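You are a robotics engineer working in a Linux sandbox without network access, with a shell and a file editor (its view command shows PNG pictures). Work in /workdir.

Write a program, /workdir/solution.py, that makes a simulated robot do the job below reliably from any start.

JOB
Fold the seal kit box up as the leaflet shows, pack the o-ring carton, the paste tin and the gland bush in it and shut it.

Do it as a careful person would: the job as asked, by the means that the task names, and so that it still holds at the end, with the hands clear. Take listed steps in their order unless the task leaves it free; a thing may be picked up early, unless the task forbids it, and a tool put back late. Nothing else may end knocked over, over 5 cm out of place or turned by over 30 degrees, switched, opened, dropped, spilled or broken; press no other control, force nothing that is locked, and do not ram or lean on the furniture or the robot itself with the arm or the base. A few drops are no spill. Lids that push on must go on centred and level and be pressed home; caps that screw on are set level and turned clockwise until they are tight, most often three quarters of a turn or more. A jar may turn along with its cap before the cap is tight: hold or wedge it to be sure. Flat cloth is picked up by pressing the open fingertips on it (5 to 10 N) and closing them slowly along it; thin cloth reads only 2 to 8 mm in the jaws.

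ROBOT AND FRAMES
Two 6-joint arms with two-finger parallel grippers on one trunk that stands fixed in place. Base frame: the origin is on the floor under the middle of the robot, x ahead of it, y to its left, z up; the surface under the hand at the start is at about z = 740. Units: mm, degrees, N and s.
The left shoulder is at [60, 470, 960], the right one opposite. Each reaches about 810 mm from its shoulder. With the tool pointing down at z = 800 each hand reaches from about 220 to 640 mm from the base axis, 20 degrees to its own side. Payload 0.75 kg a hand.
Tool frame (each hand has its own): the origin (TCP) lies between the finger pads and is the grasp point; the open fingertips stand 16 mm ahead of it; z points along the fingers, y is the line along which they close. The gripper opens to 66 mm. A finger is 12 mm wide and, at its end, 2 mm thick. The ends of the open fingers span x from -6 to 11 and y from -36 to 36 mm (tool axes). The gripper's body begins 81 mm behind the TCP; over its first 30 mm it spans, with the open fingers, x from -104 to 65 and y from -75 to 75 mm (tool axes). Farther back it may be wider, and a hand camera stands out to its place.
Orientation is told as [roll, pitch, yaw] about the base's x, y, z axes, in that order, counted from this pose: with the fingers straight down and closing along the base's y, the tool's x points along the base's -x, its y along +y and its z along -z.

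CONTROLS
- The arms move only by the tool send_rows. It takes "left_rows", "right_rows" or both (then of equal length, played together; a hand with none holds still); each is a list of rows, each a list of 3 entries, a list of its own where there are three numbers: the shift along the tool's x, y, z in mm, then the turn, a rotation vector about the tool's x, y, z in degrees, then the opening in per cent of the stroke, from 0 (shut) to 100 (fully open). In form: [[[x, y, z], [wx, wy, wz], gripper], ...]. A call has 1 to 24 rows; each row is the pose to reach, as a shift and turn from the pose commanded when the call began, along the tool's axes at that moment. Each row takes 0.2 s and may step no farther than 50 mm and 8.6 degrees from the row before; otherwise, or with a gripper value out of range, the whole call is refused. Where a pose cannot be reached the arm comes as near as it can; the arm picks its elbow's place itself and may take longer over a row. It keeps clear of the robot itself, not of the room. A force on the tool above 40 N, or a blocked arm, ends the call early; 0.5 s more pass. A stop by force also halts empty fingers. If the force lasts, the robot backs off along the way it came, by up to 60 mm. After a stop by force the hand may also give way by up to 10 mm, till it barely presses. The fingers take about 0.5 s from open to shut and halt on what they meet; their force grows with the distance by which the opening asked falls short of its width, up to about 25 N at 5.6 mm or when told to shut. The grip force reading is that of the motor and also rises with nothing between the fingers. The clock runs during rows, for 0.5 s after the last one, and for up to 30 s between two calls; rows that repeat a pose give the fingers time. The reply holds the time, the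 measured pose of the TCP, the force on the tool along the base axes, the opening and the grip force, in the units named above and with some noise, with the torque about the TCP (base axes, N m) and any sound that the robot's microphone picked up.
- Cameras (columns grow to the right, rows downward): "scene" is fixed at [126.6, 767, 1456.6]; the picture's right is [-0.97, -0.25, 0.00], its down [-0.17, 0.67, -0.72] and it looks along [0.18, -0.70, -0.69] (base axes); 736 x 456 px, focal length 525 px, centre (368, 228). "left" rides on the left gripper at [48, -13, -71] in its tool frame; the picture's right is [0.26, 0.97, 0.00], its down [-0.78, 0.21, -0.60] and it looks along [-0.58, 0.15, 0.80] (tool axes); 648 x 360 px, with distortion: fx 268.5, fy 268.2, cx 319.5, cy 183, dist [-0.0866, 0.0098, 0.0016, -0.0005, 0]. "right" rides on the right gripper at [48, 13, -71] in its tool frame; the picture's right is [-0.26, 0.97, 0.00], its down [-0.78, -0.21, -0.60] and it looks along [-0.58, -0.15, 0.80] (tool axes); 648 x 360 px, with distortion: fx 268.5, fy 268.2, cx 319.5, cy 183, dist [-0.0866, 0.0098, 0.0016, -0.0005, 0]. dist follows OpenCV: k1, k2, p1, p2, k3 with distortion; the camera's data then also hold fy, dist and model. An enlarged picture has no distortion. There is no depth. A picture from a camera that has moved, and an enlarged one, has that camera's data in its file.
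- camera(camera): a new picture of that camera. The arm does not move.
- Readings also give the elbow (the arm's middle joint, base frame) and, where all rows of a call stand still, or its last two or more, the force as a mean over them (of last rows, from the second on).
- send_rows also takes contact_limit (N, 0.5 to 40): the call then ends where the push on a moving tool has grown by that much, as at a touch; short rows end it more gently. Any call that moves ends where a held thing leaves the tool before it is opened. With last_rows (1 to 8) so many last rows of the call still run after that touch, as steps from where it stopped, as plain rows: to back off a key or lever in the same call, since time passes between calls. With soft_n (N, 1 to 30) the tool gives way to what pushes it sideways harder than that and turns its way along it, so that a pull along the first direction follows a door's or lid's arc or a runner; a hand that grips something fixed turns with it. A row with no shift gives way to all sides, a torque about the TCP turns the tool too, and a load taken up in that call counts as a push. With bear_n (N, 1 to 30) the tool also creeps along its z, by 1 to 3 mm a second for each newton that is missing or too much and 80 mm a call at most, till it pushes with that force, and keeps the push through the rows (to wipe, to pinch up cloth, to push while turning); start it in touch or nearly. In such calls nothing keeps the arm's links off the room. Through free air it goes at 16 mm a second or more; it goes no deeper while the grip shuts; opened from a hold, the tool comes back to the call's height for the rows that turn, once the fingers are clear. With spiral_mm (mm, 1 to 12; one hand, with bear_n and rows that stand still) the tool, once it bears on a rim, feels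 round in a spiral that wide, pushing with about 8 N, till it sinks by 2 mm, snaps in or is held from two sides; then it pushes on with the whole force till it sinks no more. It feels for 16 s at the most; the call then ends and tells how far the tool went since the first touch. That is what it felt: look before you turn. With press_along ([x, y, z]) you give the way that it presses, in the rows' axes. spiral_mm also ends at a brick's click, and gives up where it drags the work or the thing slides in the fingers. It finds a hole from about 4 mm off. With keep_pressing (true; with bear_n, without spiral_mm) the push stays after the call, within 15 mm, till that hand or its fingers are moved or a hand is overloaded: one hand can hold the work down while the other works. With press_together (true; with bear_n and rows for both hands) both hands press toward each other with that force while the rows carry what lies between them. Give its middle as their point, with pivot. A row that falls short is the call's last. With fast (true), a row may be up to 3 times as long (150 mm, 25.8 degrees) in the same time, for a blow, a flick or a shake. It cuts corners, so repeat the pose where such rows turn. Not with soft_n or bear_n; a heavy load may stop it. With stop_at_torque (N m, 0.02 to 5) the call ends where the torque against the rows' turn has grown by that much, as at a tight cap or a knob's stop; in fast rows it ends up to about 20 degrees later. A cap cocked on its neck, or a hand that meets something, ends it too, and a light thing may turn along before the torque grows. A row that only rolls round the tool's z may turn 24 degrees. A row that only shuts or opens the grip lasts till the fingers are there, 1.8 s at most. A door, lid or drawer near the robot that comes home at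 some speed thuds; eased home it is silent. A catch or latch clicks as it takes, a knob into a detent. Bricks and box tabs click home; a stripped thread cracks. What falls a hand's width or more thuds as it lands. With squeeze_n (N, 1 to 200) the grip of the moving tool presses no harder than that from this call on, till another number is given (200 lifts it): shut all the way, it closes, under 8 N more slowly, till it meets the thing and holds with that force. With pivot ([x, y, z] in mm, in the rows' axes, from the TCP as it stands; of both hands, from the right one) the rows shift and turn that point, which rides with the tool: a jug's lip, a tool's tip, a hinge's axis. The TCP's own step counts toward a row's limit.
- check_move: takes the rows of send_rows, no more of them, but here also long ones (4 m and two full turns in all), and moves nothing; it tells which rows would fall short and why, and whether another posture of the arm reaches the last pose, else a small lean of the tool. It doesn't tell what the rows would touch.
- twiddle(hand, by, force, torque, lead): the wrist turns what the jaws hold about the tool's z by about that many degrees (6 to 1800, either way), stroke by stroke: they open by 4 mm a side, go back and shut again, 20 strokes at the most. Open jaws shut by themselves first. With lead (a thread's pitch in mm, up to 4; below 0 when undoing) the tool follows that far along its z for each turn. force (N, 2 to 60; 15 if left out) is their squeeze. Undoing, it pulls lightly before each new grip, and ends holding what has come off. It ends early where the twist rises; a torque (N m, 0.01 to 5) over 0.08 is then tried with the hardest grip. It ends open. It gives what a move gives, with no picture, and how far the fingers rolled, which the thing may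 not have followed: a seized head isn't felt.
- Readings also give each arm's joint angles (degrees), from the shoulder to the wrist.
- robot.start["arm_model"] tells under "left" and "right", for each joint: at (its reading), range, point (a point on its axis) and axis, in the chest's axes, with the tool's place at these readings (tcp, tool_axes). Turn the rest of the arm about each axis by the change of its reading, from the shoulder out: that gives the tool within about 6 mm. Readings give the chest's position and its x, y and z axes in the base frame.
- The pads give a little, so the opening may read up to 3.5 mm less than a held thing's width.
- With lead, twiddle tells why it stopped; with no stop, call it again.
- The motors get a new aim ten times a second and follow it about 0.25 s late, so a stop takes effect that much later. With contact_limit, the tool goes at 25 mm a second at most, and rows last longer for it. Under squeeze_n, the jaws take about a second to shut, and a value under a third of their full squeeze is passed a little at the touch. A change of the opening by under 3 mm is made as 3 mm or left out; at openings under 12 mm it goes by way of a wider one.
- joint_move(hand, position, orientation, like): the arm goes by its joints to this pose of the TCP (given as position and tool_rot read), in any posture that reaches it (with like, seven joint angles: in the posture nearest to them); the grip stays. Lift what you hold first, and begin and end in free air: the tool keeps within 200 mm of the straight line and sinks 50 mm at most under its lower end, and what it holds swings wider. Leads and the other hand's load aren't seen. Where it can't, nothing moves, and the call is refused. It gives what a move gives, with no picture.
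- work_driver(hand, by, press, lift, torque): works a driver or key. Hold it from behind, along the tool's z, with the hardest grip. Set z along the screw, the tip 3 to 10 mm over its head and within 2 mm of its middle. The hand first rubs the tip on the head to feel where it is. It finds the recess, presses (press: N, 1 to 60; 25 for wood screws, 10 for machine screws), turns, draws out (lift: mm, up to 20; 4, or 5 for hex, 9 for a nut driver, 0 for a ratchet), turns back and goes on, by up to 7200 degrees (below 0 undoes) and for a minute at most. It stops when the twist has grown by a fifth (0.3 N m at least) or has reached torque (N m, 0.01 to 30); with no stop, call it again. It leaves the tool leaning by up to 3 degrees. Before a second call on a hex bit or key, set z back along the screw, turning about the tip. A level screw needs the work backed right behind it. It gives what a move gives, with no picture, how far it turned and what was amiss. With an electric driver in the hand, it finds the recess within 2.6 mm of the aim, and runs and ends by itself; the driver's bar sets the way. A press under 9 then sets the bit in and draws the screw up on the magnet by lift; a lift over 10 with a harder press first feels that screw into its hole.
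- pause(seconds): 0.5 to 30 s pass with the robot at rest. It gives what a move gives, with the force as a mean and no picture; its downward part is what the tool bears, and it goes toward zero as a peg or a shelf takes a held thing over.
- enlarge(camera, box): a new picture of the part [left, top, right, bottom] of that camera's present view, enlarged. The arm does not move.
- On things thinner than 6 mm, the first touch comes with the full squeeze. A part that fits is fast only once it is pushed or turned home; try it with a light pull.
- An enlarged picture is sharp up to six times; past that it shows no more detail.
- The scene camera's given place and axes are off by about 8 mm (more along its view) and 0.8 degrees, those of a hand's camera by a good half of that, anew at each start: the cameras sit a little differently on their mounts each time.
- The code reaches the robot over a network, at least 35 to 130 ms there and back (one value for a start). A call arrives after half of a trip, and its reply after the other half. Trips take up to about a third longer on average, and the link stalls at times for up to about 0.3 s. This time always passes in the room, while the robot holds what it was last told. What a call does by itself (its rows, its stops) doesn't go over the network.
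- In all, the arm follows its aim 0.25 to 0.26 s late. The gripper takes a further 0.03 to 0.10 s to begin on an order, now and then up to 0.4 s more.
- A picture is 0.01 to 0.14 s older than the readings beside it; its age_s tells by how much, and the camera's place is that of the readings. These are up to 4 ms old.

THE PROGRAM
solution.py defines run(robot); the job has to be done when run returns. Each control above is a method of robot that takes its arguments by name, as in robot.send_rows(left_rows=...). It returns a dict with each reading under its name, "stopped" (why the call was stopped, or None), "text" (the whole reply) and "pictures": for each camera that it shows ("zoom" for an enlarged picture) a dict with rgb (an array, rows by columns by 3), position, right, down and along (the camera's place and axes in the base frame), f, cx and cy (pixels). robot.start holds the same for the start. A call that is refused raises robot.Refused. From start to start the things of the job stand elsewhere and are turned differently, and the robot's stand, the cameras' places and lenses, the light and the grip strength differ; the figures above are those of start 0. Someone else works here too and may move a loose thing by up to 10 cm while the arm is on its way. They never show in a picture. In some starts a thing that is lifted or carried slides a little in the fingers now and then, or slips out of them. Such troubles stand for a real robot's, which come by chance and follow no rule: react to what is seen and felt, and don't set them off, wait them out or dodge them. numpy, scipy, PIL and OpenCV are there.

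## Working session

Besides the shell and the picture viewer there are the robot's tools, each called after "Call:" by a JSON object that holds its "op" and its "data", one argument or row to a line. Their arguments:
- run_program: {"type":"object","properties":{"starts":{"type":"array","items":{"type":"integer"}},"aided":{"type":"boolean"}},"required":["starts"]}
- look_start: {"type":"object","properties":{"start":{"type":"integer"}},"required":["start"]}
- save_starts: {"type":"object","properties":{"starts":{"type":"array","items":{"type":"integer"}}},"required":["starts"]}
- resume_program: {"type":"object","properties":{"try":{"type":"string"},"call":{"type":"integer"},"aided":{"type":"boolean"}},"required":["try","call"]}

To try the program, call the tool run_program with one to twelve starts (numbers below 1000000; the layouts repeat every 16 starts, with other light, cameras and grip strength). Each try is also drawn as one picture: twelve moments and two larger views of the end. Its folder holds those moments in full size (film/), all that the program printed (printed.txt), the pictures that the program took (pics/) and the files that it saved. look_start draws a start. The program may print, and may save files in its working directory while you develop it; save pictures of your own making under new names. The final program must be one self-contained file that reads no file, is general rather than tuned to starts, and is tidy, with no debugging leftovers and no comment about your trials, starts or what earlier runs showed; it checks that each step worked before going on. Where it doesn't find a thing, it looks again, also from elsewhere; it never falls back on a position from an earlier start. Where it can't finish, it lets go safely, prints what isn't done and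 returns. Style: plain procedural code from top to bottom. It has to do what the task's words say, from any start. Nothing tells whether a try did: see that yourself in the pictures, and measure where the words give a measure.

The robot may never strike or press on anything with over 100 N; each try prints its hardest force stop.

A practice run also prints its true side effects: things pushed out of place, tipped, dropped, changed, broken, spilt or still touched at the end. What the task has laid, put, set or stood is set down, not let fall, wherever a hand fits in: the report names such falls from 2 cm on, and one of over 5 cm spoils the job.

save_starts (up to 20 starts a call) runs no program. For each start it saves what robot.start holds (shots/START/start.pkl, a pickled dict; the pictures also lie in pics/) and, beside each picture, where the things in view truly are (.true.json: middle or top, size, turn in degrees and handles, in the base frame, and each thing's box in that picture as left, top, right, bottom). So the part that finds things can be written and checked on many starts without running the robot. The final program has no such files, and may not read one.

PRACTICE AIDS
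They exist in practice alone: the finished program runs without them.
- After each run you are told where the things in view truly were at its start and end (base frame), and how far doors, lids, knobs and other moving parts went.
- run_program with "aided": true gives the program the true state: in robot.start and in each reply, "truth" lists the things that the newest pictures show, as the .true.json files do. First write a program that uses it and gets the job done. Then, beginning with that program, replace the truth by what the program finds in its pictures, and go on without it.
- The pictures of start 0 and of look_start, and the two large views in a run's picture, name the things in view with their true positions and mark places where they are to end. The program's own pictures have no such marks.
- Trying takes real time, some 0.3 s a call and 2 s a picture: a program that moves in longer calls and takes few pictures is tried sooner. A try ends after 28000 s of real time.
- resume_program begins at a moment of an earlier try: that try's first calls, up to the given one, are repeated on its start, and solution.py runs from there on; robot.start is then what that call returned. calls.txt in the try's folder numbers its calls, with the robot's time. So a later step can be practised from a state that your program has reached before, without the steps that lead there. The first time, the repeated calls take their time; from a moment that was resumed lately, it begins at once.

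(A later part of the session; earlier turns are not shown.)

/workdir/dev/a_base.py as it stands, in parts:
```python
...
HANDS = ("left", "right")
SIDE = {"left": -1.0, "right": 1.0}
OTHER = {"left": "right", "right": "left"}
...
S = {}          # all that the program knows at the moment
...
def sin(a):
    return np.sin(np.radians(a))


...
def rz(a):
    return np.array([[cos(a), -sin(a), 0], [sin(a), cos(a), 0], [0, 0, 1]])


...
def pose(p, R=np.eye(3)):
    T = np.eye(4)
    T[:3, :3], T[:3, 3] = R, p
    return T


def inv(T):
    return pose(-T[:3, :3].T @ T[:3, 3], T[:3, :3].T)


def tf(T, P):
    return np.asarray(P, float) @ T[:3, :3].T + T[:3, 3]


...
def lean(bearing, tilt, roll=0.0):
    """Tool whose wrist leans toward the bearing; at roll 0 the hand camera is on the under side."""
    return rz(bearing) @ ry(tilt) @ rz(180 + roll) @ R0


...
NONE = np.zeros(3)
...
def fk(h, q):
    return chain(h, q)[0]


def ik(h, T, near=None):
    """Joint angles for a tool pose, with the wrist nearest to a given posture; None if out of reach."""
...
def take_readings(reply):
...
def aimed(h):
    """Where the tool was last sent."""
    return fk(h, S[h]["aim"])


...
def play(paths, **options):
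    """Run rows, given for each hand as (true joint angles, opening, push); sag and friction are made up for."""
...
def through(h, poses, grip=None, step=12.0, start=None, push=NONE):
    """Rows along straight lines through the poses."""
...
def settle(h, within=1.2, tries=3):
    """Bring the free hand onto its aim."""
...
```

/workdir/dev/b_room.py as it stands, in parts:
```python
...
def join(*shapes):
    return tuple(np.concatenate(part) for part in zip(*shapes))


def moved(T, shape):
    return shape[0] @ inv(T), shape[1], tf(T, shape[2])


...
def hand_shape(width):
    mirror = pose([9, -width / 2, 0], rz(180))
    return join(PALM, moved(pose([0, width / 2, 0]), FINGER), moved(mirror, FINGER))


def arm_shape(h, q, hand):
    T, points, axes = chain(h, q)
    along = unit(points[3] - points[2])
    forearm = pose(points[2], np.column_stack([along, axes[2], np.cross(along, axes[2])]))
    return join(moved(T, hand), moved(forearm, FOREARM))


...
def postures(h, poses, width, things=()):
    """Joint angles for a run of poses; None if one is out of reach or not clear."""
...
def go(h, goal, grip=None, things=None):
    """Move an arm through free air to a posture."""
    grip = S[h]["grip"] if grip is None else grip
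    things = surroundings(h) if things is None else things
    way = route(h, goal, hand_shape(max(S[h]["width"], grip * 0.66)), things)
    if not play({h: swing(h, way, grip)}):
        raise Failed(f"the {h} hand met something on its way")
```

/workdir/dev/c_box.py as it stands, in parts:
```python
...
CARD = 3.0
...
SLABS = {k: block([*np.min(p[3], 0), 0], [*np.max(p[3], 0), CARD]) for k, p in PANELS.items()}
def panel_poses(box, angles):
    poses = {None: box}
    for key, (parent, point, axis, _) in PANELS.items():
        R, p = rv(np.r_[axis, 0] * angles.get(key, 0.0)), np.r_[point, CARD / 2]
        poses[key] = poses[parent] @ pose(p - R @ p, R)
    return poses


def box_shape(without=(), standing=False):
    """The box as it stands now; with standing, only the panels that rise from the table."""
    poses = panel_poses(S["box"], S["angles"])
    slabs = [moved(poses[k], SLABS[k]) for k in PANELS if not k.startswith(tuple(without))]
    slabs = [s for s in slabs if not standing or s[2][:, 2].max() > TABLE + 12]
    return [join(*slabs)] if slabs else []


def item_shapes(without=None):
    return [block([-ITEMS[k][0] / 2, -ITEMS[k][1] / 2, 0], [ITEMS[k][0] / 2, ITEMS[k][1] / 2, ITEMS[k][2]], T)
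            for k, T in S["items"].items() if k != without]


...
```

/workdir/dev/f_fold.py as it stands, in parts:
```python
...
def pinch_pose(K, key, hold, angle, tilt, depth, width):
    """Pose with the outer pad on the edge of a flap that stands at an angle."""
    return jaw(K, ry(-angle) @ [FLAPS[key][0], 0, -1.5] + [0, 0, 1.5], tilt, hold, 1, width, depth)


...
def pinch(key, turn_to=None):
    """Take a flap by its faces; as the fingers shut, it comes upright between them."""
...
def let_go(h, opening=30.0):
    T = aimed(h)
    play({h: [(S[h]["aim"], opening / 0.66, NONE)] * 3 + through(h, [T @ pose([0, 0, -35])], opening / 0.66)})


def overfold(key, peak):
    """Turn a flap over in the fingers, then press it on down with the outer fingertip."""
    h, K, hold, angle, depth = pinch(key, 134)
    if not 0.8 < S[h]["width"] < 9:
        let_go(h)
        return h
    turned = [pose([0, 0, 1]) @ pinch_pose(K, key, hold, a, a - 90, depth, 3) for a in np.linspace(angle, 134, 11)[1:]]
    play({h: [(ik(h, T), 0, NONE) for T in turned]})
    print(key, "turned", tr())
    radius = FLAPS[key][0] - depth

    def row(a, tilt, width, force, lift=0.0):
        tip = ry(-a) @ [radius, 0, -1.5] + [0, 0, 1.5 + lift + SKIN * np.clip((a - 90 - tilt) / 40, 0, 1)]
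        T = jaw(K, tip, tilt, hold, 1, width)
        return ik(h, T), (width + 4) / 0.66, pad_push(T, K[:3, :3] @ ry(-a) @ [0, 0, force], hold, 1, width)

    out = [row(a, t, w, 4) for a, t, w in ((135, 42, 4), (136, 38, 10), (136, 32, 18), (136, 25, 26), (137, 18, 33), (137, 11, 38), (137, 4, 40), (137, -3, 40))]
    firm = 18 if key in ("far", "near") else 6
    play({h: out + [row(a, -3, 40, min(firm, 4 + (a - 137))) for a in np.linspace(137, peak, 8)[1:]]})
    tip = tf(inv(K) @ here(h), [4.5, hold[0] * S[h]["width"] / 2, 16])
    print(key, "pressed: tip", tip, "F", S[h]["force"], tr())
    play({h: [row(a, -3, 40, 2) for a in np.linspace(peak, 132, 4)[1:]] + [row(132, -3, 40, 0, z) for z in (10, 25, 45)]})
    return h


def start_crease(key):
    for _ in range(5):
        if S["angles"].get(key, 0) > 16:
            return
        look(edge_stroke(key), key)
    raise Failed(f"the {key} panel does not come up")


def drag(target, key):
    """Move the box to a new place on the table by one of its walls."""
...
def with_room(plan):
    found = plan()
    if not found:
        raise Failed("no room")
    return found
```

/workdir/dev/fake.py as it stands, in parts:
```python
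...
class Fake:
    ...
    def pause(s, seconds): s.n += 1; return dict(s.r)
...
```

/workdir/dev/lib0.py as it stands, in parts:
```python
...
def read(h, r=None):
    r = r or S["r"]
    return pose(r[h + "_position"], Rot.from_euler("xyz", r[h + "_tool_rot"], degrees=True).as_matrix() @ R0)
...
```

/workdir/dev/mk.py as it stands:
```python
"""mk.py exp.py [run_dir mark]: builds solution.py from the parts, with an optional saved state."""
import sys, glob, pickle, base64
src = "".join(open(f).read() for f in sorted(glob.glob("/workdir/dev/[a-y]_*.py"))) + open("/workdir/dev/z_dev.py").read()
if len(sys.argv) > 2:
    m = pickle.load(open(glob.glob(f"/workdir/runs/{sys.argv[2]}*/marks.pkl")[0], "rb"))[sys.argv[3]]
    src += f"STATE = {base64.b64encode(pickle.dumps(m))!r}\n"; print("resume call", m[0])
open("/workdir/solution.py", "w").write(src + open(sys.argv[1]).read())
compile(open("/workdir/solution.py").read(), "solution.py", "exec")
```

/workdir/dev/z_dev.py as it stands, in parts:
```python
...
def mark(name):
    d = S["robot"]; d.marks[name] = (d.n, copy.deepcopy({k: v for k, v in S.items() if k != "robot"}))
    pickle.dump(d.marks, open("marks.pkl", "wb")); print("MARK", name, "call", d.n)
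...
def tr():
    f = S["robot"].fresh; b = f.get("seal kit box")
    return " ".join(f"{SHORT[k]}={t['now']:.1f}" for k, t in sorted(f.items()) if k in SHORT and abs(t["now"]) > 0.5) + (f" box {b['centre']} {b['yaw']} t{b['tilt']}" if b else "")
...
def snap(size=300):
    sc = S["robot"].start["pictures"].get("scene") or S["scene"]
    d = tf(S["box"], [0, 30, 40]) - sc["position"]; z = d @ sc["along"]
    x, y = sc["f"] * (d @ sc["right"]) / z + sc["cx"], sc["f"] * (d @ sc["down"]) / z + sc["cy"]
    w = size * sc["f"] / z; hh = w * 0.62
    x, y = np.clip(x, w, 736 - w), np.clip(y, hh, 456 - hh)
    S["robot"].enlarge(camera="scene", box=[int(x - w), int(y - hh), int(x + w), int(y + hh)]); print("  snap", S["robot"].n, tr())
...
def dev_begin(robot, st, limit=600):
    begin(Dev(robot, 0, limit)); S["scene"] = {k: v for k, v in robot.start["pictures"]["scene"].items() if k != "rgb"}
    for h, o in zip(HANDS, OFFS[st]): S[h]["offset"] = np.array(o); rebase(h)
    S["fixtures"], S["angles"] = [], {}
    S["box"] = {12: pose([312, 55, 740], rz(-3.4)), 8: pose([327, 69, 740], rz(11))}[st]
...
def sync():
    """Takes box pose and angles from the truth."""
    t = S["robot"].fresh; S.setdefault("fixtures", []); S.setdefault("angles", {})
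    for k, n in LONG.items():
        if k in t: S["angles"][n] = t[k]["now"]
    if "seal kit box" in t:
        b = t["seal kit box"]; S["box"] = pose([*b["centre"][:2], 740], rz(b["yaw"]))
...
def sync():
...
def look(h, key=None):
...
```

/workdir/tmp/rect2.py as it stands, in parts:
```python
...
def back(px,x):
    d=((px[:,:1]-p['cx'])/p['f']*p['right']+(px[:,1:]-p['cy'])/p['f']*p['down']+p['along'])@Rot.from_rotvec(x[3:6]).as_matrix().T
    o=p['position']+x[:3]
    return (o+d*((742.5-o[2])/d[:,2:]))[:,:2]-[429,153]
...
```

```bash
cd /workdir; python3 - <<'E'
s = open('dev/f_fold.py').read()
a = s.index('def overfold'); b = s.index('def start_crease')
s = s[:a] + '''def overfold(key, peak, seconds):
    """Turn a flap over in the fingers, hold it there so that its crease sets, and ease it back."""
    h, K, hold, angle, depth = pinch(key, peak)
    if 0.8 < S[h]["width"] < 9:
        def turn(a, b):
            poses = [pose([0, 0, 1]) @ pinch_pose(K, key, hold, c, c - 90, depth, 3) for c in np.linspace(a, b, 10)[1:]]
            play({h: [(ik(h, T), 0, NONE) for T in poses]})
        turn(angle, peak)
        take_readings(S["robot"].pause(seconds=seconds))
        turn(peak, 0.6 * peak)
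    let_go(h)
    return h


''' + s[b:]
open('dev/f_fold.py', 'w').write(s)
E
cat > dev/e_hold.py <<'E'


# ---------------------------------------------------------------- fingertips

TIP = np.array([4.5, 0, 17.0])
UP = np.array([0, 0, 1.0])


def tip_at(point, R):
    return pose(point - R @ TIP, R)


def raised(T, by):
    return pose(UP * by) @ T


def homeward(h, point):
    """Bearing from a point to a hand's shoulder."""
    return np.degrees(np.arctan2(-470 * SIDE[h] - point[1], 60 - point[0]))


def swept(h, qs, width):
    hand = hand_shape(width)
    return [(arm_shape(h, q, hand), 12) for q in qs]


def plan_holder(h, spots, things):
    """Postures above and on the card, for holding it down on the table with both fingertips."""
    things = [(s, 3) for s in box_shape(standing=True) + item_shapes()] + things
    for tilt in (20, 30, 38):
        for spot in spots:
            point = tf(S["box"], [*spot, CARD + 1.3 + 5 * sin(tilt)])
            for swing in (0, 25, -25, 50, -50):
                for roll in (0, 180):
                    T = tip_at(point, lean(homeward(h, point) + swing, tilt, roll))
                    qs = postures(h, [T, T @ pose([0, 0, -35])], 40, things)
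                    if qs:
                        return qs[::-1]
    return None


def hold_down(h, qs, force=22.0):
    go(h, qs[0], 40 / 0.66)
    settle(h, 2.0)
    rows = through(h, [fk(h, qs[1])], step=8)
    play({h: rows + [(qs[1], S[h]["grip"], -UP * f) for f in np.linspace(3, force, 4)]})


def lift_off(h):
    T = aimed(h)
    play({h: [(S[h]["aim"], S[h]["grip"], S[h]["push"] * k) for k in (0.6, 0.2)] + through(h, [T @ pose([0, 0, -35])])})


def park(h):
    """Take a hand out of the other one's way."""
    spot = np.array([300, -260 * SIDE[h], 1010])
    go(h, ik(h, tip_at(spot, lean(homeward(h, spot), 15, 180))))
E
cat > dev/g_ears.py <<'E'


# ---------------------------------------------------------------- the ears

FLOOR_SPOTS = [(0, 30), (0, -30), (-30, 40), (30, 40), (-30, -40), (0, 60), (0, -55), (0, -110), (0, -165), (-35, -170), (35, -170), (0, 110), (0, 170)]


def ear_stroke(key, R, peak):
    """Poses by which the shut fingers go down behind an ear, push it round its crease and leave upward."""
    out = 1 if "far" in key else -1
    along = 1 if "back" in key else -1

    def behind(angle, slack):
        P = panel_poses(S["box"], {**S["angles"], key: angle})[key]
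        normal, up = P[:3, 2], P[:3, 0] * out
        finger = np.array([[x * (5.5 + 0.12 * d), y * (2 + 0.3 * d), -d] for d in np.arange(0, 40, 2) for x in (-1, 1) for y in (-1, 1)]) @ R.T
        reach = (finger[finger @ up < 20] @ normal).max()
        return tip_at(tf(P, [out * 115, along * 118, -reach - slack]), R)

    start = S["angles"].get(key, 0.0)
    arc = [behind(a, 0) for a in np.linspace(start, peak, 13)]
    first, last = behind(start, 10), behind(peak * 0.6, 8)
    return [raised(first, 40), first] + arc, [behind(a, 0) for a in np.linspace(peak, peak * 0.6, 5)[1:]] + [last, raised(last, 40)]


def plan_ear(key, peak):
    point = tf(S["box"], [86 if "far" in key else -86, 80 if "back" in key else -80, 30])
    things = [(s, 1) for s in box_shape((key, key.split()[0]), True) + item_shapes()]
    side = [(moved(panel_poses(S["box"], S["angles"])[key.split()[0]], SLABS[key.split()[0]]), 1)]
    for tilt in (0, 12, 24, 36):
        for h in HANDS:
            for swing in (0, 30, -30)[:3 if tilt else 1]:
                for roll in (0, 180, 90, -90):
                    push, leave = ear_stroke(key, lean(homeward(h, point) + swing, tilt, roll), peak)
                    qs = postures(h, push[:2] + push[2::3] + leave[-1:], 0, things + side)
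                    holder = qs and plan_holder(OTHER[h], FLOOR_SPOTS, swept(h, qs, 0))
                    if holder:
                        return h, push, leave, holder
    return None


def fold_ear(key, peak):
    """One hand holds the card down, the other pushes the ear far past its place and keeps it there a while."""
    h, push, leave, holder = with_room(lambda: plan_ear(key, peak))
    park(h)
    hold_down(OTHER[h], holder)
    go(h, ik(h, push[0]), 0)
    settle(h)
    play({h: through(h, push[1:], step=9)})
    print(key, h, "pushed", tr())
    settle(h)
    take_readings(S["robot"].pause(seconds=20))
    print("held", tr())
    play({h: through(h, leave)})
    lift_off(OTHER[h])
    return h
E
cat > dev/x21.py <<'E'
def run(robot):
    dev_begin(robot, 12, 1500); sync()
    start_crease("far")
    look(overfold("far", 135, 22), "far"); mark("far")
    drag(pose([392, 128, 740], rz(0)), "far"); mark("moved")
    start_crease("near")
    look(overfold("near", 135, 22), "near"); mark("near"); snap()
    for k in ("far back ear", "near back ear", "far front ear", "near front ear"):
        look(fold_ear(k, 142), k); mark(k)
    snap()
E
python3 dev/mk.py dev/x21.py; time timeout 100 python3 dev/fake.py 12
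```

```text
far stroke: width 38.5  box [312.0, 55.0, 741.0] -3.0 t0
far pinch: width 2.0 depth 14  box [312.0, 55.0, 741.0] -3.0 t0
MARK far call 15
far pinch: width 2.0 depth 14  box [312.0, 55.0, 741.0] -3.0 t0
MARK moved call 22
near stroke: width 38.5  box [312.0, 55.0, 741.0] -3.0 t0
near pinch: width 2.0 depth 14  box [312.0, 55.0, 741.0] -3.0 t0
MARK near call 38
  snap 39  box [312.0, 55.0, 741.0] -3.0 t0
UNREACHABLE left [ 293.8  269.8 1024. ] [  40.9  -18.1  116.9   -0.5   67.5 -179.8]
UNREACHABLE left [ 293.8  269.8 1024. ] [  40.9  -18.1  116.9   -0.5   67.5 -179.8]
UNREACHABLE left [ 293.8  269.8 1024. ] [  40.9  -18.1  116.9   -0.5   67.5 -179.8]
UNREACHABLE left [ 293.8  269.8 1024. ] [  40.9  -18.1  116.9   -0.5   67.5 -179.8]
UNREACHABLE left [ 293.8  269.8 1024. ] [  40.9  -18.1  116.9   -0.5   67.5 -179.8]
far back ear left pushed  box [312.0, 55.0, 741.0] -3.0 t0
held  box [312.0, 55.0, 741.0] -3.0 t0
MARK far back ear call 52
UNREACHABLE left [ 293.8  269.8 1024. ] [  40.9  -18.1  116.9   -0.5   67.5 -179.8]
UNREACHABLE left [ 293.8  269.8 1024. ] [  40.9  -18.1  116.9   -0.5   67.5 -179.8]
UNREACHABLE left [ 293.8  269.8 1024. ] [  40.9  -18.1  116.9   -0.5   67.5 -179.8]
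UNREACHABLE left [ 293.8  269.8 1024. ] [  40.9  -18.1  116.9   -0.5   67.5 -179.8]
near back ear left pushed  box [312.0, 55.0, 741.0] -3.0 t0
held  box [312.0, 55.0, 741.0] -3.0 t0
MARK near back ear call 64
UNREACHABLE left [ 293.8  269.8 1024. ] [  40.9  -18.1  116.9   -0.5   67.5 -179.8]
UNREACHABLE left [ 293.8  269.8 1024. ] [  40.9  -18.1  116.9   -0.5   67.5 -179.8]
UNREACHABLE left [ 293.8  269.8 1024. ] [  40.9  -18.1  116.9   -0.5   67.5 -179.8]
UNREACHABLE left [ 293.8  269.8 1024. ] [  40.9  -18.1  116.9   -0.5   67.5 -179.8]
far front ear left pushed  box [312.0, 55.0, 741.0] -3.0 t0
held  box [312.0, 55.0, 741.0] -3.0 t0
MARK far front ear call 76
UNREACHABLE left [ 293.8  269.8 1024. ] [  40.9  -18.1  116.9   -0.5   67.5 -179.8]
UNREACHABLE left [ 293.8  269.8 1024. ] [  40.9  -18.1  116.9   -0.5   67.5 -179.8]
UNREACHABLE left [ 293.8  269.8 1024. ] [  40.9  -18.1  116.9   -0.5   67.5 -179.8]
UNREACHABLE left [ 293.8  269.8 1024. ] [  40.9  -18.1  116.9   -0.5   67.5 -179.8]
near front ear left pushed  box [312.0, 55.0, 741.0] -3.0 t0
held  box [312.0, 55.0, 741.0] -3.0 t0
MARK near front ear call 88
  snap 89  box [312.0, 55.0, 741.0] -3.0 t0
calls 89
real	0m3.115s
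user	0m3.097s
sys	0m0.108s
```

```bash
cd /workdir; sed -i 's/lean(homeward(h, spot), 15, 180)/lean(homeward(h, spot), 15)/' dev/e_hold.py; python3 dev/mk.py dev/x21.py; timeout 100 python3 dev/fake.py 12 | grep -c UNREACH
```

```text
0
```

Call:
{"op": "run_program", "data": {
  "starts": [12],
  "aided": true
}}

```text
start 12: the program ran to its end; ended at 381 s after 133 calls; force stops 2, the hardest at 40 N; side effects: none; picture: runs/036_start12/film.png
truly, at the start (base frame, mm): seal kit box middle [312.0, 55.0, 741.0], turned -3.0 degrees; o-ring carton middle [492.0, -113.0, 750.0], turned -86.0 degrees; seal kit box inside top [312.0, 57.0, 743.0], turned -3.0 degrees; paste tin middle [343.0, -240.0, 749.0], turned -52.0 degrees; gland bush middle [261.0, -166.0, 750.0], turned -93.0 degrees; jack ram middle [432.0, -407.0, 820.0], turned -90.0 degrees; seal kit box inner wall middle [302.0, -109.0, 741.0], turned to -0.0 degrees (shut 90.0, open 0.0); seal kit box wall top middle [304.0, -81.0, 741.0], turned to -0.0 degrees (shut 90.0, open 0.0); wiper ring middle [344.0, -409.0, 769.0], turned -90.0 degrees; seal kit box right front ear middle [417.0, -58.0, 741.0], turned to -0.0 degrees (shut 90.0, open 0.0); seal kit box front wall middle [306.0, -52.0, 741.0], turned to -0.0 degrees (shut 90.0, open 0.0); seal kit box left side middle [200.0, 62.0, 741.0], turned to -0.0 degrees (shut 90.0, open 0.0); seal kit box back wall middle [318.0, 162.0, 741.0], turned to -0.0 degrees (shut 90.0, open 0.0); oil tank middle [512.0, -417.0, 808.0], turned -90.0 degrees; seal kit box left front ear middle [194.0, -46.0, 741.0], turned to -0.0 degrees (shut 90.0, open 0.0); seal kit box left back ear middle [206.0, 168.0, 741.0],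 turned to 0.0 degrees (shut 90.0, open 0.0)
truly, at the end (base frame, mm): seal kit box middle [435.0, 122.0, 742.0], turned 1.0 degrees; o-ring carton middle [509.0, -138.0, 750.0], turned -90.0 degrees; paste tin middle [343.0, -240.0, 749.0], turned -52.0 degrees; gland bush middle [261.0, -166.0, 750.0], turned -93.0 degrees; seal kit box back wall middle [432.0, 229.0, 741.0], turned to -0.0 degrees (shut 90.0, open 0.0); seal kit box right back ear middle [502.0, 206.0, 775.0], turned to 81.3 degrees (shut 90.0, open 0.0); seal kit box left back ear middle [352.0, 225.0, 769.0], turned to 21.9 degrees (shut 90.0, open 0.0); seal kit box left side middle [344.0, 120.0, 767.0], turned to 79.3 degrees (shut 90.0, open 0.0); seal kit box right side middle [530.0, 124.0, 766.0], turned to 70.0 degrees (shut 90.0, open 0.0); seal kit box lid middle [430.0, 331.0, 741.0], turned to 0.0 degrees (shut 90.0, open 0.0); seal kit box left front ear middle [362.0, 18.0, 770.0], turned to 33.7 degrees (shut 90.0, open 0.0); seal kit box left lid wing middle [328.0, 332.0, 742.0], turned to 0.2 degrees (shut 90.0, open 0.0); seal kit box right lid wing middle [532.0, 337.0, 742.0], turned to 0.4 degrees (shut 90.0, open 0.0); seal kit box right front ear middle [505.0, 42.0, 775.0], turned to 83.7 degrees (shut 90.0, open 0.0); seal kit box front wall middle [437.0, 15.0, 742.0], turned to 0.1 degrees (shut 90.0, open 0.0); seal kit box wall top middle [438.0, -14.0, 742.0], turned to 1.2 degrees (shut 90.0, open 0.0)
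truly, parts that move: seal kit box inner wall turns from 90 (shut) to 0 (open) degrees: -0 at the start, -0 to 1 on the way, 1 at the end; seal kit box wall top turns from 90 (shut) to 0 (open) degrees: -0 at the start, -0 to 1.4 on the way, 1.2 at the end; seal kit box right front ear turns from 90 (shut) to 0 (open) degrees: -0 at the start, -0.6 to 140.8 on the way, 83.7 at the end; seal kit box front wall turns from 90 (shut) to 0 (open) degrees: -0 at the start, -0 to 0.4 on the way, 0.1 at the end; seal kit box left side turns from 90 (shut) to 0 (open) degrees: -0 at the start, -0 to 133.1 on the way, 79.3 at the end; seal kit box back wall turns from 90 (shut) to 0 (open) degrees: -0 at the start, -1.3 to 0.2 on the way, -0 at the end; seal kit box left front ear turns from 90 (shut) to 0 (open) degrees: -0 at the start, -0.2 to 64.6 on the way, 33.7 at the end; seal kit box left back ear turns from 90 (shut) to 0 (open) degrees: 0 at the start, -0.2 to 37.8 on the way, 21.9 at the end
ox [310.0, 54.0, 742.0] -2.0 t0
look 32 box [311.   54.5] -2.1 {'far': 80.1}
MARK far call 32
far pinch: width 1.8 depth 14 farB=-0.6 farF=-0.6 far=80.9 box [309.0, 55.0, 741.0] -2.0 t0
look 43 box [391.6 128.9] 0.2 {'far': 80.1}
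MARK moved call 43
near stroke: width 47.8 near=47.6 farB=-0.6 far=80.0 box [389.0, 128.0, 741.0] 0.0 t0
look 53 box [391.9 127.3] -0.0 {'near': 19.0, 'far': 80.0}
near pinch: width 2.0 depth 12 near=78.2 farB=-0.6 far=79.8 box [391.0, 126.0, 743.0] 0.0 t1
look 66 box [391.4 128.9] 0.3 {'near': 79.2, 'far': 79.8}
MARK near call 66
  snap 67 near=79.2 farB=-0.6 far=79.8 box [391.0, 129.0, 742.0] 0.0 t0
far back ear left pushed near=79.1 farB=145.4 farF=-0.6 far=82.8 box [391.0, 129.0, 741.0] 0.0 t0
held near=79.1 farB=139.2 farF=-0.6 far=74.9 box [391.0, 129.0, 741.0] 0.0 t0
look 87 box [391.3 129.4] 0.3 {'near': 79.1, 'far': 74.8, 'far back ear': 81.7}
MARK far back ear call 87
stopped: stopped in row 24 (left hand): the force on the tool passed its limit at 40 N (the readings are from after the stop); the commanded pose is now the measured one
near back ear left pushed back=-1.3 nearB=37.8 near=91.6 lid=1.0 farB=81.6 farF=-0.6 top=0.8 box [409.0, 114.0, 742.0] -3.0 t0
held nearB=36.4 near=90.5 farB=81.6 farF=-0.6 top=0.8 box [409.0, 114.0, 742.0] -3.0 t0
look 102 box [417.1  86.3] -0.1 {'near': 79.2, 'near back ear': 21.9, 'far': 74.8, 'far back ear': 81.4}
MARK near back ear call 102
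far front ear right pushed nearB=21.9 near=79.2 farB=81.4 farF=139.9 far=70.0 top=0.7 box [417.0, 86.0, 741.0] 0.0 t0
held nearB=21.9 near=79.2 farB=81.4 farF=140.8 far=70.0 top=0.6 box [417.0, 86.0, 741.0] 0.0 t0
look 119 box [417.1  86.3] -0.0 {'near': 79.2, 'far front ear': 83.9, 'near back ear': 21.9, 'far': 70.0, 'far back ear': 81.4}
MARK far front ear call 119
stopped: stopped in row 24 (right hand): the force on the tool passed its limit at 40 N (the readings are from after the stop); the commanded pose is now the measured one
near front ear right pushed inner=1.0 nearB=21.9 nearF=64.6 near=92.1 farB=81.4 farF=83.9 top=1.4 box [432.0, 100.0, 741.0] 4.0 t0
held inner=1.0 nearB=21.9 nearF=55.6 near=91.7 farB=81.4 farF=83.9 top=1.3 box [433.0, 102.0, 742.0] 4.0 t0
look 132 box [434.9 121.7] 1.4 {'near': 79.3, 'near front ear': 33.7, 'far front ear': 83.7, 'near back ear': 21.9, 'far': 70.0, 'far back ear': 81.3}
MARK near front ear call 132
  snap 133 nearB=21.9 nearF=33.7 near=79.3 farB=81.3 farF=83.7 far=70.0 box [435.0, 122.0, 742.0] 1.0 t0
```

```bash
cd /workdir; ls runs/036_start12/film runs/036_start12/pics | head -60; sed -n 86,104p runs/036_start12/calls.txt | cut -c1-160
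```

```text
runs/036_start12/film:
00_0s.png
01_24s.png
02_40s.png
03_58s.png
04_93s.png
05_116s.png
06_132s.png
07_178s.png
08_223s.png
09_286s.png
10_325s.png
11_381s.png

runs/036_start12/pics:
000_left.json
000_left.png
000_right.json
000_right.png
000_scene.json
000_scene.png
011_left.json
011_left.png
024_left.json
024_left.png
042_left.json
042_left.png
055_left.json
055_left.png
068_left.json
068_left.png
084_left.json
084_left.png
085_zoom.json
085_zoom.png
109_left.json
109_left.png
126_left.json
126_left.png
146_right.json
146_right.png
161_right.json
161_right.png
162_zoom.json
162_zoom.png
86 228.5 s send_rows
87 228.6 s camera
88 230.7 s send_rows
89 232.0 s send_rows
90 233.1 s send_rows
91 234.2 s send_rows
92 236.6 s send_rows
93 238.7 s send_rows
94 239.7 s send_rows
95 240.7 s send_rows
96 241.7 s send_rows
97 247.3 s send_rows
98 267.9 s pause
99 271.1 s send_rows
100 272.8 s send_rows
101 274.2 s send_rows
102 274.3 s camera
103 280.3 s send_rows
104 285.5 s send_rows
```

View /workdir/runs/036_start12/film.png

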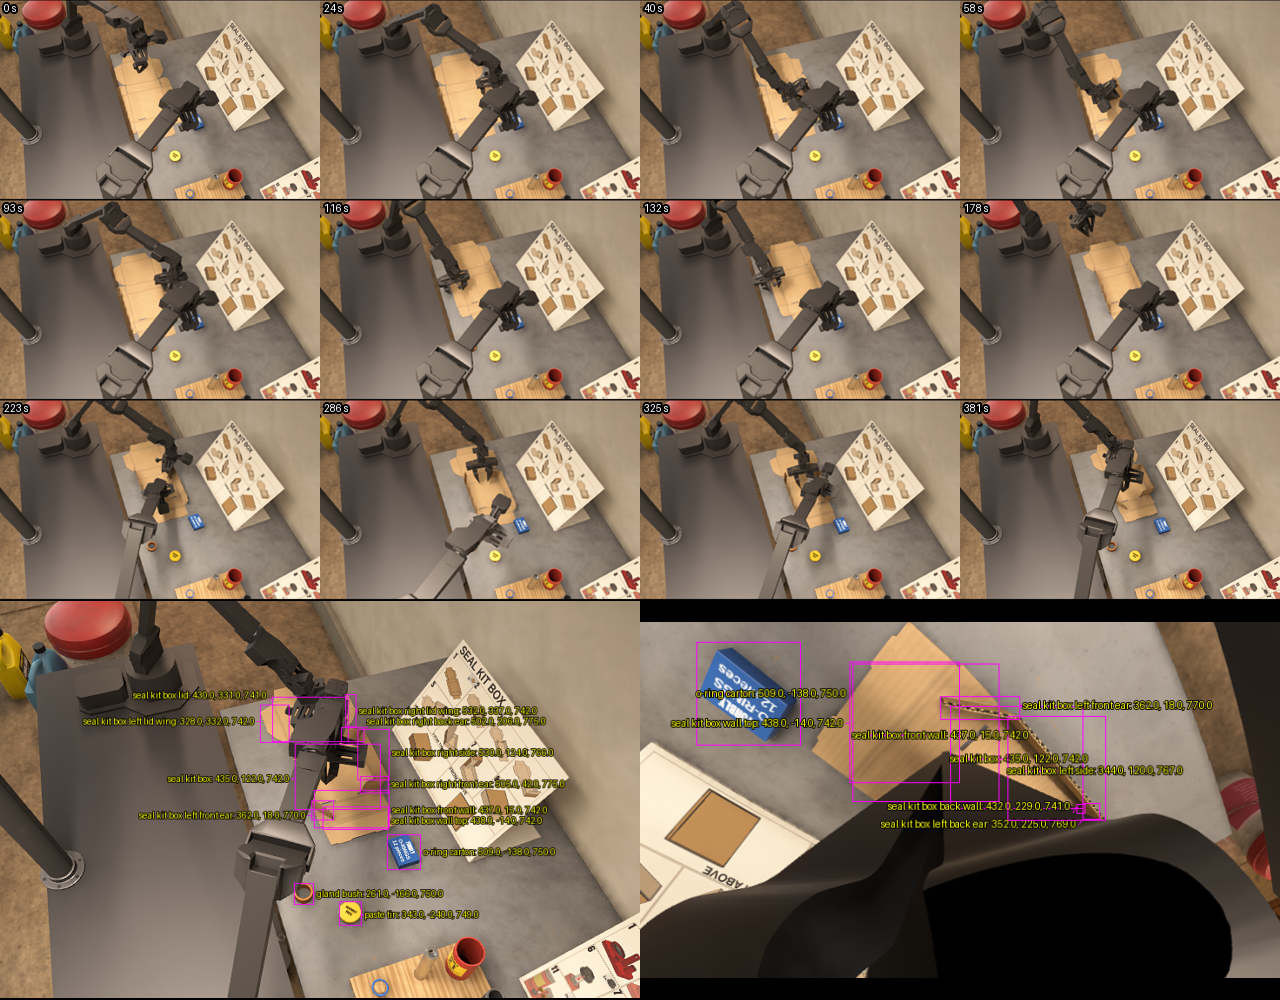

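```bash
cd /workdir; cat > tmp/lg.py <<'E'
import sys, pickle, glob
exec("".join(open(f).read() for f in sorted(glob.glob("/workdir/dev/[a-y]_*.py"))))
np.set_printoptions(precision=1, suppress=True, linewidth=200)
d = glob.glob(f"/workdir/runs/{sys.argv[1]}*")[0]
log = pickle.load(open(d + "/log.pkl", "rb")); st = pickle.load(open(d + "/marks.pkl", "rb"))[sys.argv[2]][1]; S.update(st)
B = inv(S["box"])
for e in log:
    if int(sys.argv[3]) <= e["n"] <= int(sys.argv[4]):
        h = e["h"]; q = ik(h, e["T"], np.delete(np.array(e["j"], float), 2)); T = B @ fk(h, q + S[h]["offset"]); A = B @ fk(h, e["aim"])
        print(e["n"], h[0], len(e["rows"]), "tip", tf(T, TIP), "aim", tf(A, TIP), "z", A[:3, 2] * 100, "y", A[:3, 1] * 100, "F", B[:3, :3] @ e["F"], "q", np.round(q), "STOP" if e["stopped"] else "")
E
python3 tmp/lg.py 036 "far back ear" 88 101; echo;  python3 tmp/lg.py 036 "near" 68 86; echo; python3 tmp/lg.py 036 "far front ear" 120 131
```

```text
88 l 7 tip [-90.  132.7 271.1] aim [-90.6 131.1 270. ] z [ 19.4 -17.1 -96.6] y [66.3 74.9  0. ] F [ 4.6 -3.4  3.5] q [ 41. -17. 115.  -1.  68.  -0.] 
89 r 3 tip [   1.1 -124.1   40.4] aim [  -2.  -121.8   38.9] z [  5.6  33.7 -94. ] y [ 98.6 -16.4   0. ] F [ 5.7  8.3 -3. ] q [ 53.  45.  76.   9.  43. 143.] 
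90 r 2 tip [  -3.7 -120.4   42.2] aim [  -2.  -121.8   38.9] z [  5.6  33.7 -94. ] y [ 98.6 -16.4   0. ] F [-1.6 -2.   0.5] q [ 54.  45.  75.   9.  43. 143.] 
91 r 2 tip [  -0.8 -121.2   38.9] aim [  -2.  -121.8   38.9] z [  5.6  33.7 -94. ] y [ 98.6 -16.4   0. ] F [-4.8 -5.8  1.4] q [ 53.  45.  75.  10.  42. 143.] 
92 r 9 tip [  -0.9 -108.9    6.2] aim [  -0. -110.    6.] z [  5.6  33.7 -94. ] y [ 98.6 -16.4  -0. ] F [ 2.3  3.4 24. ] q [ 54.  51.  71.   9.  41. 144.] 
93 l 7 tip [-119.3  119.8   65. ] aim [-118.8  117.9   64.3] z [  -0.    0. -100.] y [73.3 68.   0. ] F [ 0.9 -1.   2.9] q [ 46.  10. 128.  -1.  43.  -1.] 
94 l 2 tip [-119.9  117.1   62.5] aim [-118.8  117.9   64.3] z [  -0.    0. -100.] y [73.3 68.   0. ] F [-1.3  0.9  2.1] q [ 46.  11. 128.  -0.  43.  -0.] 
95 l 2 tip [-119.4  119.2   63.2] aim [-118.8  117.9   64.3] z [  -0.    0. -100.] y [73.3 68.   0. ] F [-0.4  0.7 -4.4] q [ 46.  11. 128.  -1.  43.   0.] 
96 l 2 tip [-116.4  116.6   66.7] aim [-118.8  117.9   64.3] z [  -0.    0. -100.] y [73.3 68.   0. ] F [-0.6 -0.8 -3.9] q [ 46.  10. 128.  -0.  43.  -1.] 
97 l 24 tip [-49.5 101.8  37.9] aim [-62.7  51.1  35.1] z [   0.   -0. -100.] y [73.3 68.  -0. ] F [ 1.9 -0.1  0. ] q [ 41.  25. 111.  -2.  49.  -3.] STOP
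99 l 13 tip [-57.6 102.7  75.3] aim [-54.8 102.5  76.6] z [  -0.    0. -100.] y [73.3 68.  -0. ] F [-0.8  0.1 -3.6] q [ 41.  17. 115.  -0.  50.  -7.] 
100 r 5 tip [  20.5 -111.1   84.8] aim [  -2.  -121.8   38.9] z [  5.6  33.7 -94. ] y [ 98.6 -16.4  -0. ] F [ 6.3  8.8 -3.2] q [ 52.  42.  74.  10.  42. 143.] 
101 l 4 tip [-58.6 104.4 185.7] aim [-54.8 102.5 186.6] z [   0.   -0. -100.] y [73.3 68.   0. ] F [-0.4 -0.4 -3.2] q [ 41.   5. 106.  -0.  69.  -7.] 

68 l 21 tip [-92.4 130.  273.1] aim [-90.8 131.5 270. ] z [ 19.4 -17.1 -96.6] y [66.2 75.   0. ] F [ 2.9 -4.7  2.4] q [ 41. -17. 115.  -1.  68.   1.] 
69 r 16 tip [-33.7 -51.9  38. ] aim [-30.8 -51.9  38.9] z [  2.2  34.1 -94. ] y [99.8 -6.3  0. ] F [ -5.1 -10.1   2.7] q [ 60.  54.  58.   8.  51. 146.] 
70 r 2 tip [-29.7 -50.6  37.8] aim [-30.8 -51.9  38.9] z [  2.2  34.1 -94. ] y [99.8 -6.3  0. ] F [-2.5 -5.8  0.5] q [ 60.  54.  58.   7.  51. 147.] 
71 r 2 tip [-31.8 -55.1  33.5] aim [-30.8 -51.9  38.9] z [  2.2  34.1 -94. ] y [99.8 -6.3  0. ] F [ 3.9  7.8 -2.7] q [ 60.  54.  58.   7.  51. 146.] 
72 r 2 tip [-29.8 -51.5  41.6] aim [-30.8 -51.9  38.9] z [  2.2  34.1 -94. ] y [99.8 -6.3  0. ] F [-0.3 -0.8 -4.3] q [ 60.  54.  58.   7.  52. 146.] 
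73 r 9 tip [-29.5 -42.3   6. ] aim [-30. -40.   6.] z [  2.2  34.1 -94. ] y [99.8 -6.3 -0. ] F [ 2.4  2.9 21.3] q [ 60.  60.  53.   7.  51. 147.] 
74 l 11 tip [119.9 113.9  69.1] aim [118.2 117.7  64.8] z [  -0.    0. -100.] y [53.4 84.6 -0. ] F [-8.   3.6  0.8] q [26. 39. 76. -0. 65. -5.] 
75 l 2 tip [115.6 119.1  62. ] aim [118.2 117.7  64.8] z [  -0.    0. -100.] y [53.4 84.6 -0. ] F [-4.   1.   0.7] q [26. 40. 77. -0. 65. -6.] 
76 l 2 tip [120.5 118.3  65.4] aim [118.2 117.7  64.8] z [  -0.    0. -100.] y [53.4 84.6 -0. ] F [-6.3  3.2 -0.2] q [26. 40. 76. -1. 65. -5.] 
77 l 2 tip [118.4 118.7  63.2] aim [118.2 117.7  64.8] z [  -0.    0. -100.] y [53.4 84.6 -0. ] F [ 9.  -4.  -1.3] q [26. 40. 77. -1. 65. -5.] 
78 l 24 tip [55.7 66.3 39.2] aim [61.8 51.5 34.9] z [   0.   -0. -100.] y [53.4 84.6 -0. ] F [-6.7  6.5  2.6] q [35. 38. 86. -0. 57.  4.] 
79 l 3 tip [62.5 52.5 37.5] aim [61.8 51.5 34.9] z [   0.   -0. -100.] y [53.4 84.6 -0. ] F [-6.7  5.7  2.1] q [36. 40. 82. -0. 59.  4.] 
80 l 2 tip [63.  50.9 35.4] aim [61.8 51.5 34.9] z [   0.   -0. -100.] y [53.4 84.6 -0. ] F [-7.4  6.3  2.6] q [36. 40. 82. -1. 59.  5.] 
81 l 2 tip [61.  50.  33.5] aim [61.8 51.5 34.9] z [   0.   -0. -100.] y [53.4 84.6 -0. ] F [ 4.9 -3.9  1.9] q [36. 40. 82. -0. 59.  5.] 
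82 l 2 tip [60.1 52.7 33.4] aim [61.8 51.5 34.9] z [   0.   -0. -100.] y [53.4 84.6 -0. ] F [ 1.8 -0.7 -1.8] q [36. 40. 82. -1. 59.  4.] 
84 l 9 tip [ 54.5 102.2  74.6] aim [ 54.2 101.4  76.3] z [   0.   -0. -100.] y [53.4 84.6  0. ] F [ 0.3 -0.2 -2.9] q [32. 31. 91. -1. 60.  0.] 
85 r 5 tip [-29.  -51.2  41.3] aim [-30.8 -51.9  38.9] z [  2.2  34.1 -94. ] y [99.8 -6.3 -0. ] F [ 5.9 11.5 -3. ] q [ 59.  54.  57.   7.  52. 146.] 
86 l 4 tip [ 55.2 102.1 184.5] aim [ 54.2 101.4 186.3] z [  -0.    0. -100.] y [53.4 84.6 -0. ] F [-1.2  0.  -3.3] q [32. 23. 82. -1. 77. -0.] 

120 r 11 tip [-113.4 -344.5  272.2] aim [-116.9 -346.4  270. ] z [ 19.5  17.1 -96.6] y [-65.9  75.2   0. ] F [3.1 4.3 0.9] q [ 43. -15. 114.  -5.  67.   1.] 
121 l 21 tip [ -9.2 117.9  36.7] aim [ -9.5 117.3  38.9] z [ 27.2 -20.8 -94. ] y [60.8 79.4  0. ] F [ 6.3 -3.9 -3.9] q [ 37.  24. 116.  -1.  22.   1.] 
122 l 2 tip [-10.4 116.6  39.5] aim [ -9.5 117.3  38.9] z [ 27.2 -20.8 -94. ] y [60.8 79.4  0. ] F [ 4.  -5.1 -4. ] q [ 37.  23. 116.   0.  21.  -0.] 
123 l 9 tip [ -2.5 111.1   5.3] aim [ -0. 110.   6.] z [ 27.2 -20.8 -94. ] y [60.8 79.4  0. ] F [ 1.2  0.7 22.8] q [ 37.  30. 114.  -1.  18.   0.] 
124 r 12 tip [-117.4 -117.7   65.3] aim [-118.4 -117.9   64.4] z [   0.    0. -100.] y [-86.9  49.4   0. ] F [-3.  -7.7  1. ] q [63. 40. 77. -5. 63.  2.] 
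125 r 2 tip [-116.8 -118.3   64.3] aim [-118.4 -117.9   64.4] z [   0.    0. -100.] y [-86.9  49.4   0. ] F [-3.  -8.4  1. ] q [63. 40. 77. -5. 63.  3.] 
126 r 2 tip [-118.9 -118.5   63.9] aim [-118.4 -117.9   64.4] z [   0.    0. -100.] y [-86.9  49.4   0. ] F [-3.  -7.5  0.9] q [63. 40. 77. -5. 64.  3.] 
127 r 24 tip [-46.5 -93.9  32. ] aim [-62.2 -51.5  35.1] z [  -0.   -0. -100.] y [-86.9  49.4   0. ] F [ 7.2 10.5  1.5] q [58. 59. 47. -6. 78. -2.] STOP
129 r 11 tip [ -57.2 -101.8   73.6] aim [ -54.6 -101.4   76.6] z [  -0.   -0. -100.] y [-86.9  49.4   0. ] F [ 0.2  0.2 -4. ] q [58. 49. 58. -5. 73. -3.] 
130 l 5 tip [ 13.8 116.1  68.2] aim [ -9.5 117.3  38.9] z [ 27.2 -20.8 -94. ] y [60.8 79.4  0. ] F [ 5.6 -3.3 -3.2] q [ 35.  21. 115.  -0.  21.   0.] 
131 r 4 tip [ -55.7 -101.9  183.6] aim [ -54.6 -101.4  186.6] z [  -0.   -0. -100.] y [-86.9  49.4   0. ] F [ 0.3  0.4 -3.4] q [58. 45. 45. -5. 91. -3.] 
```

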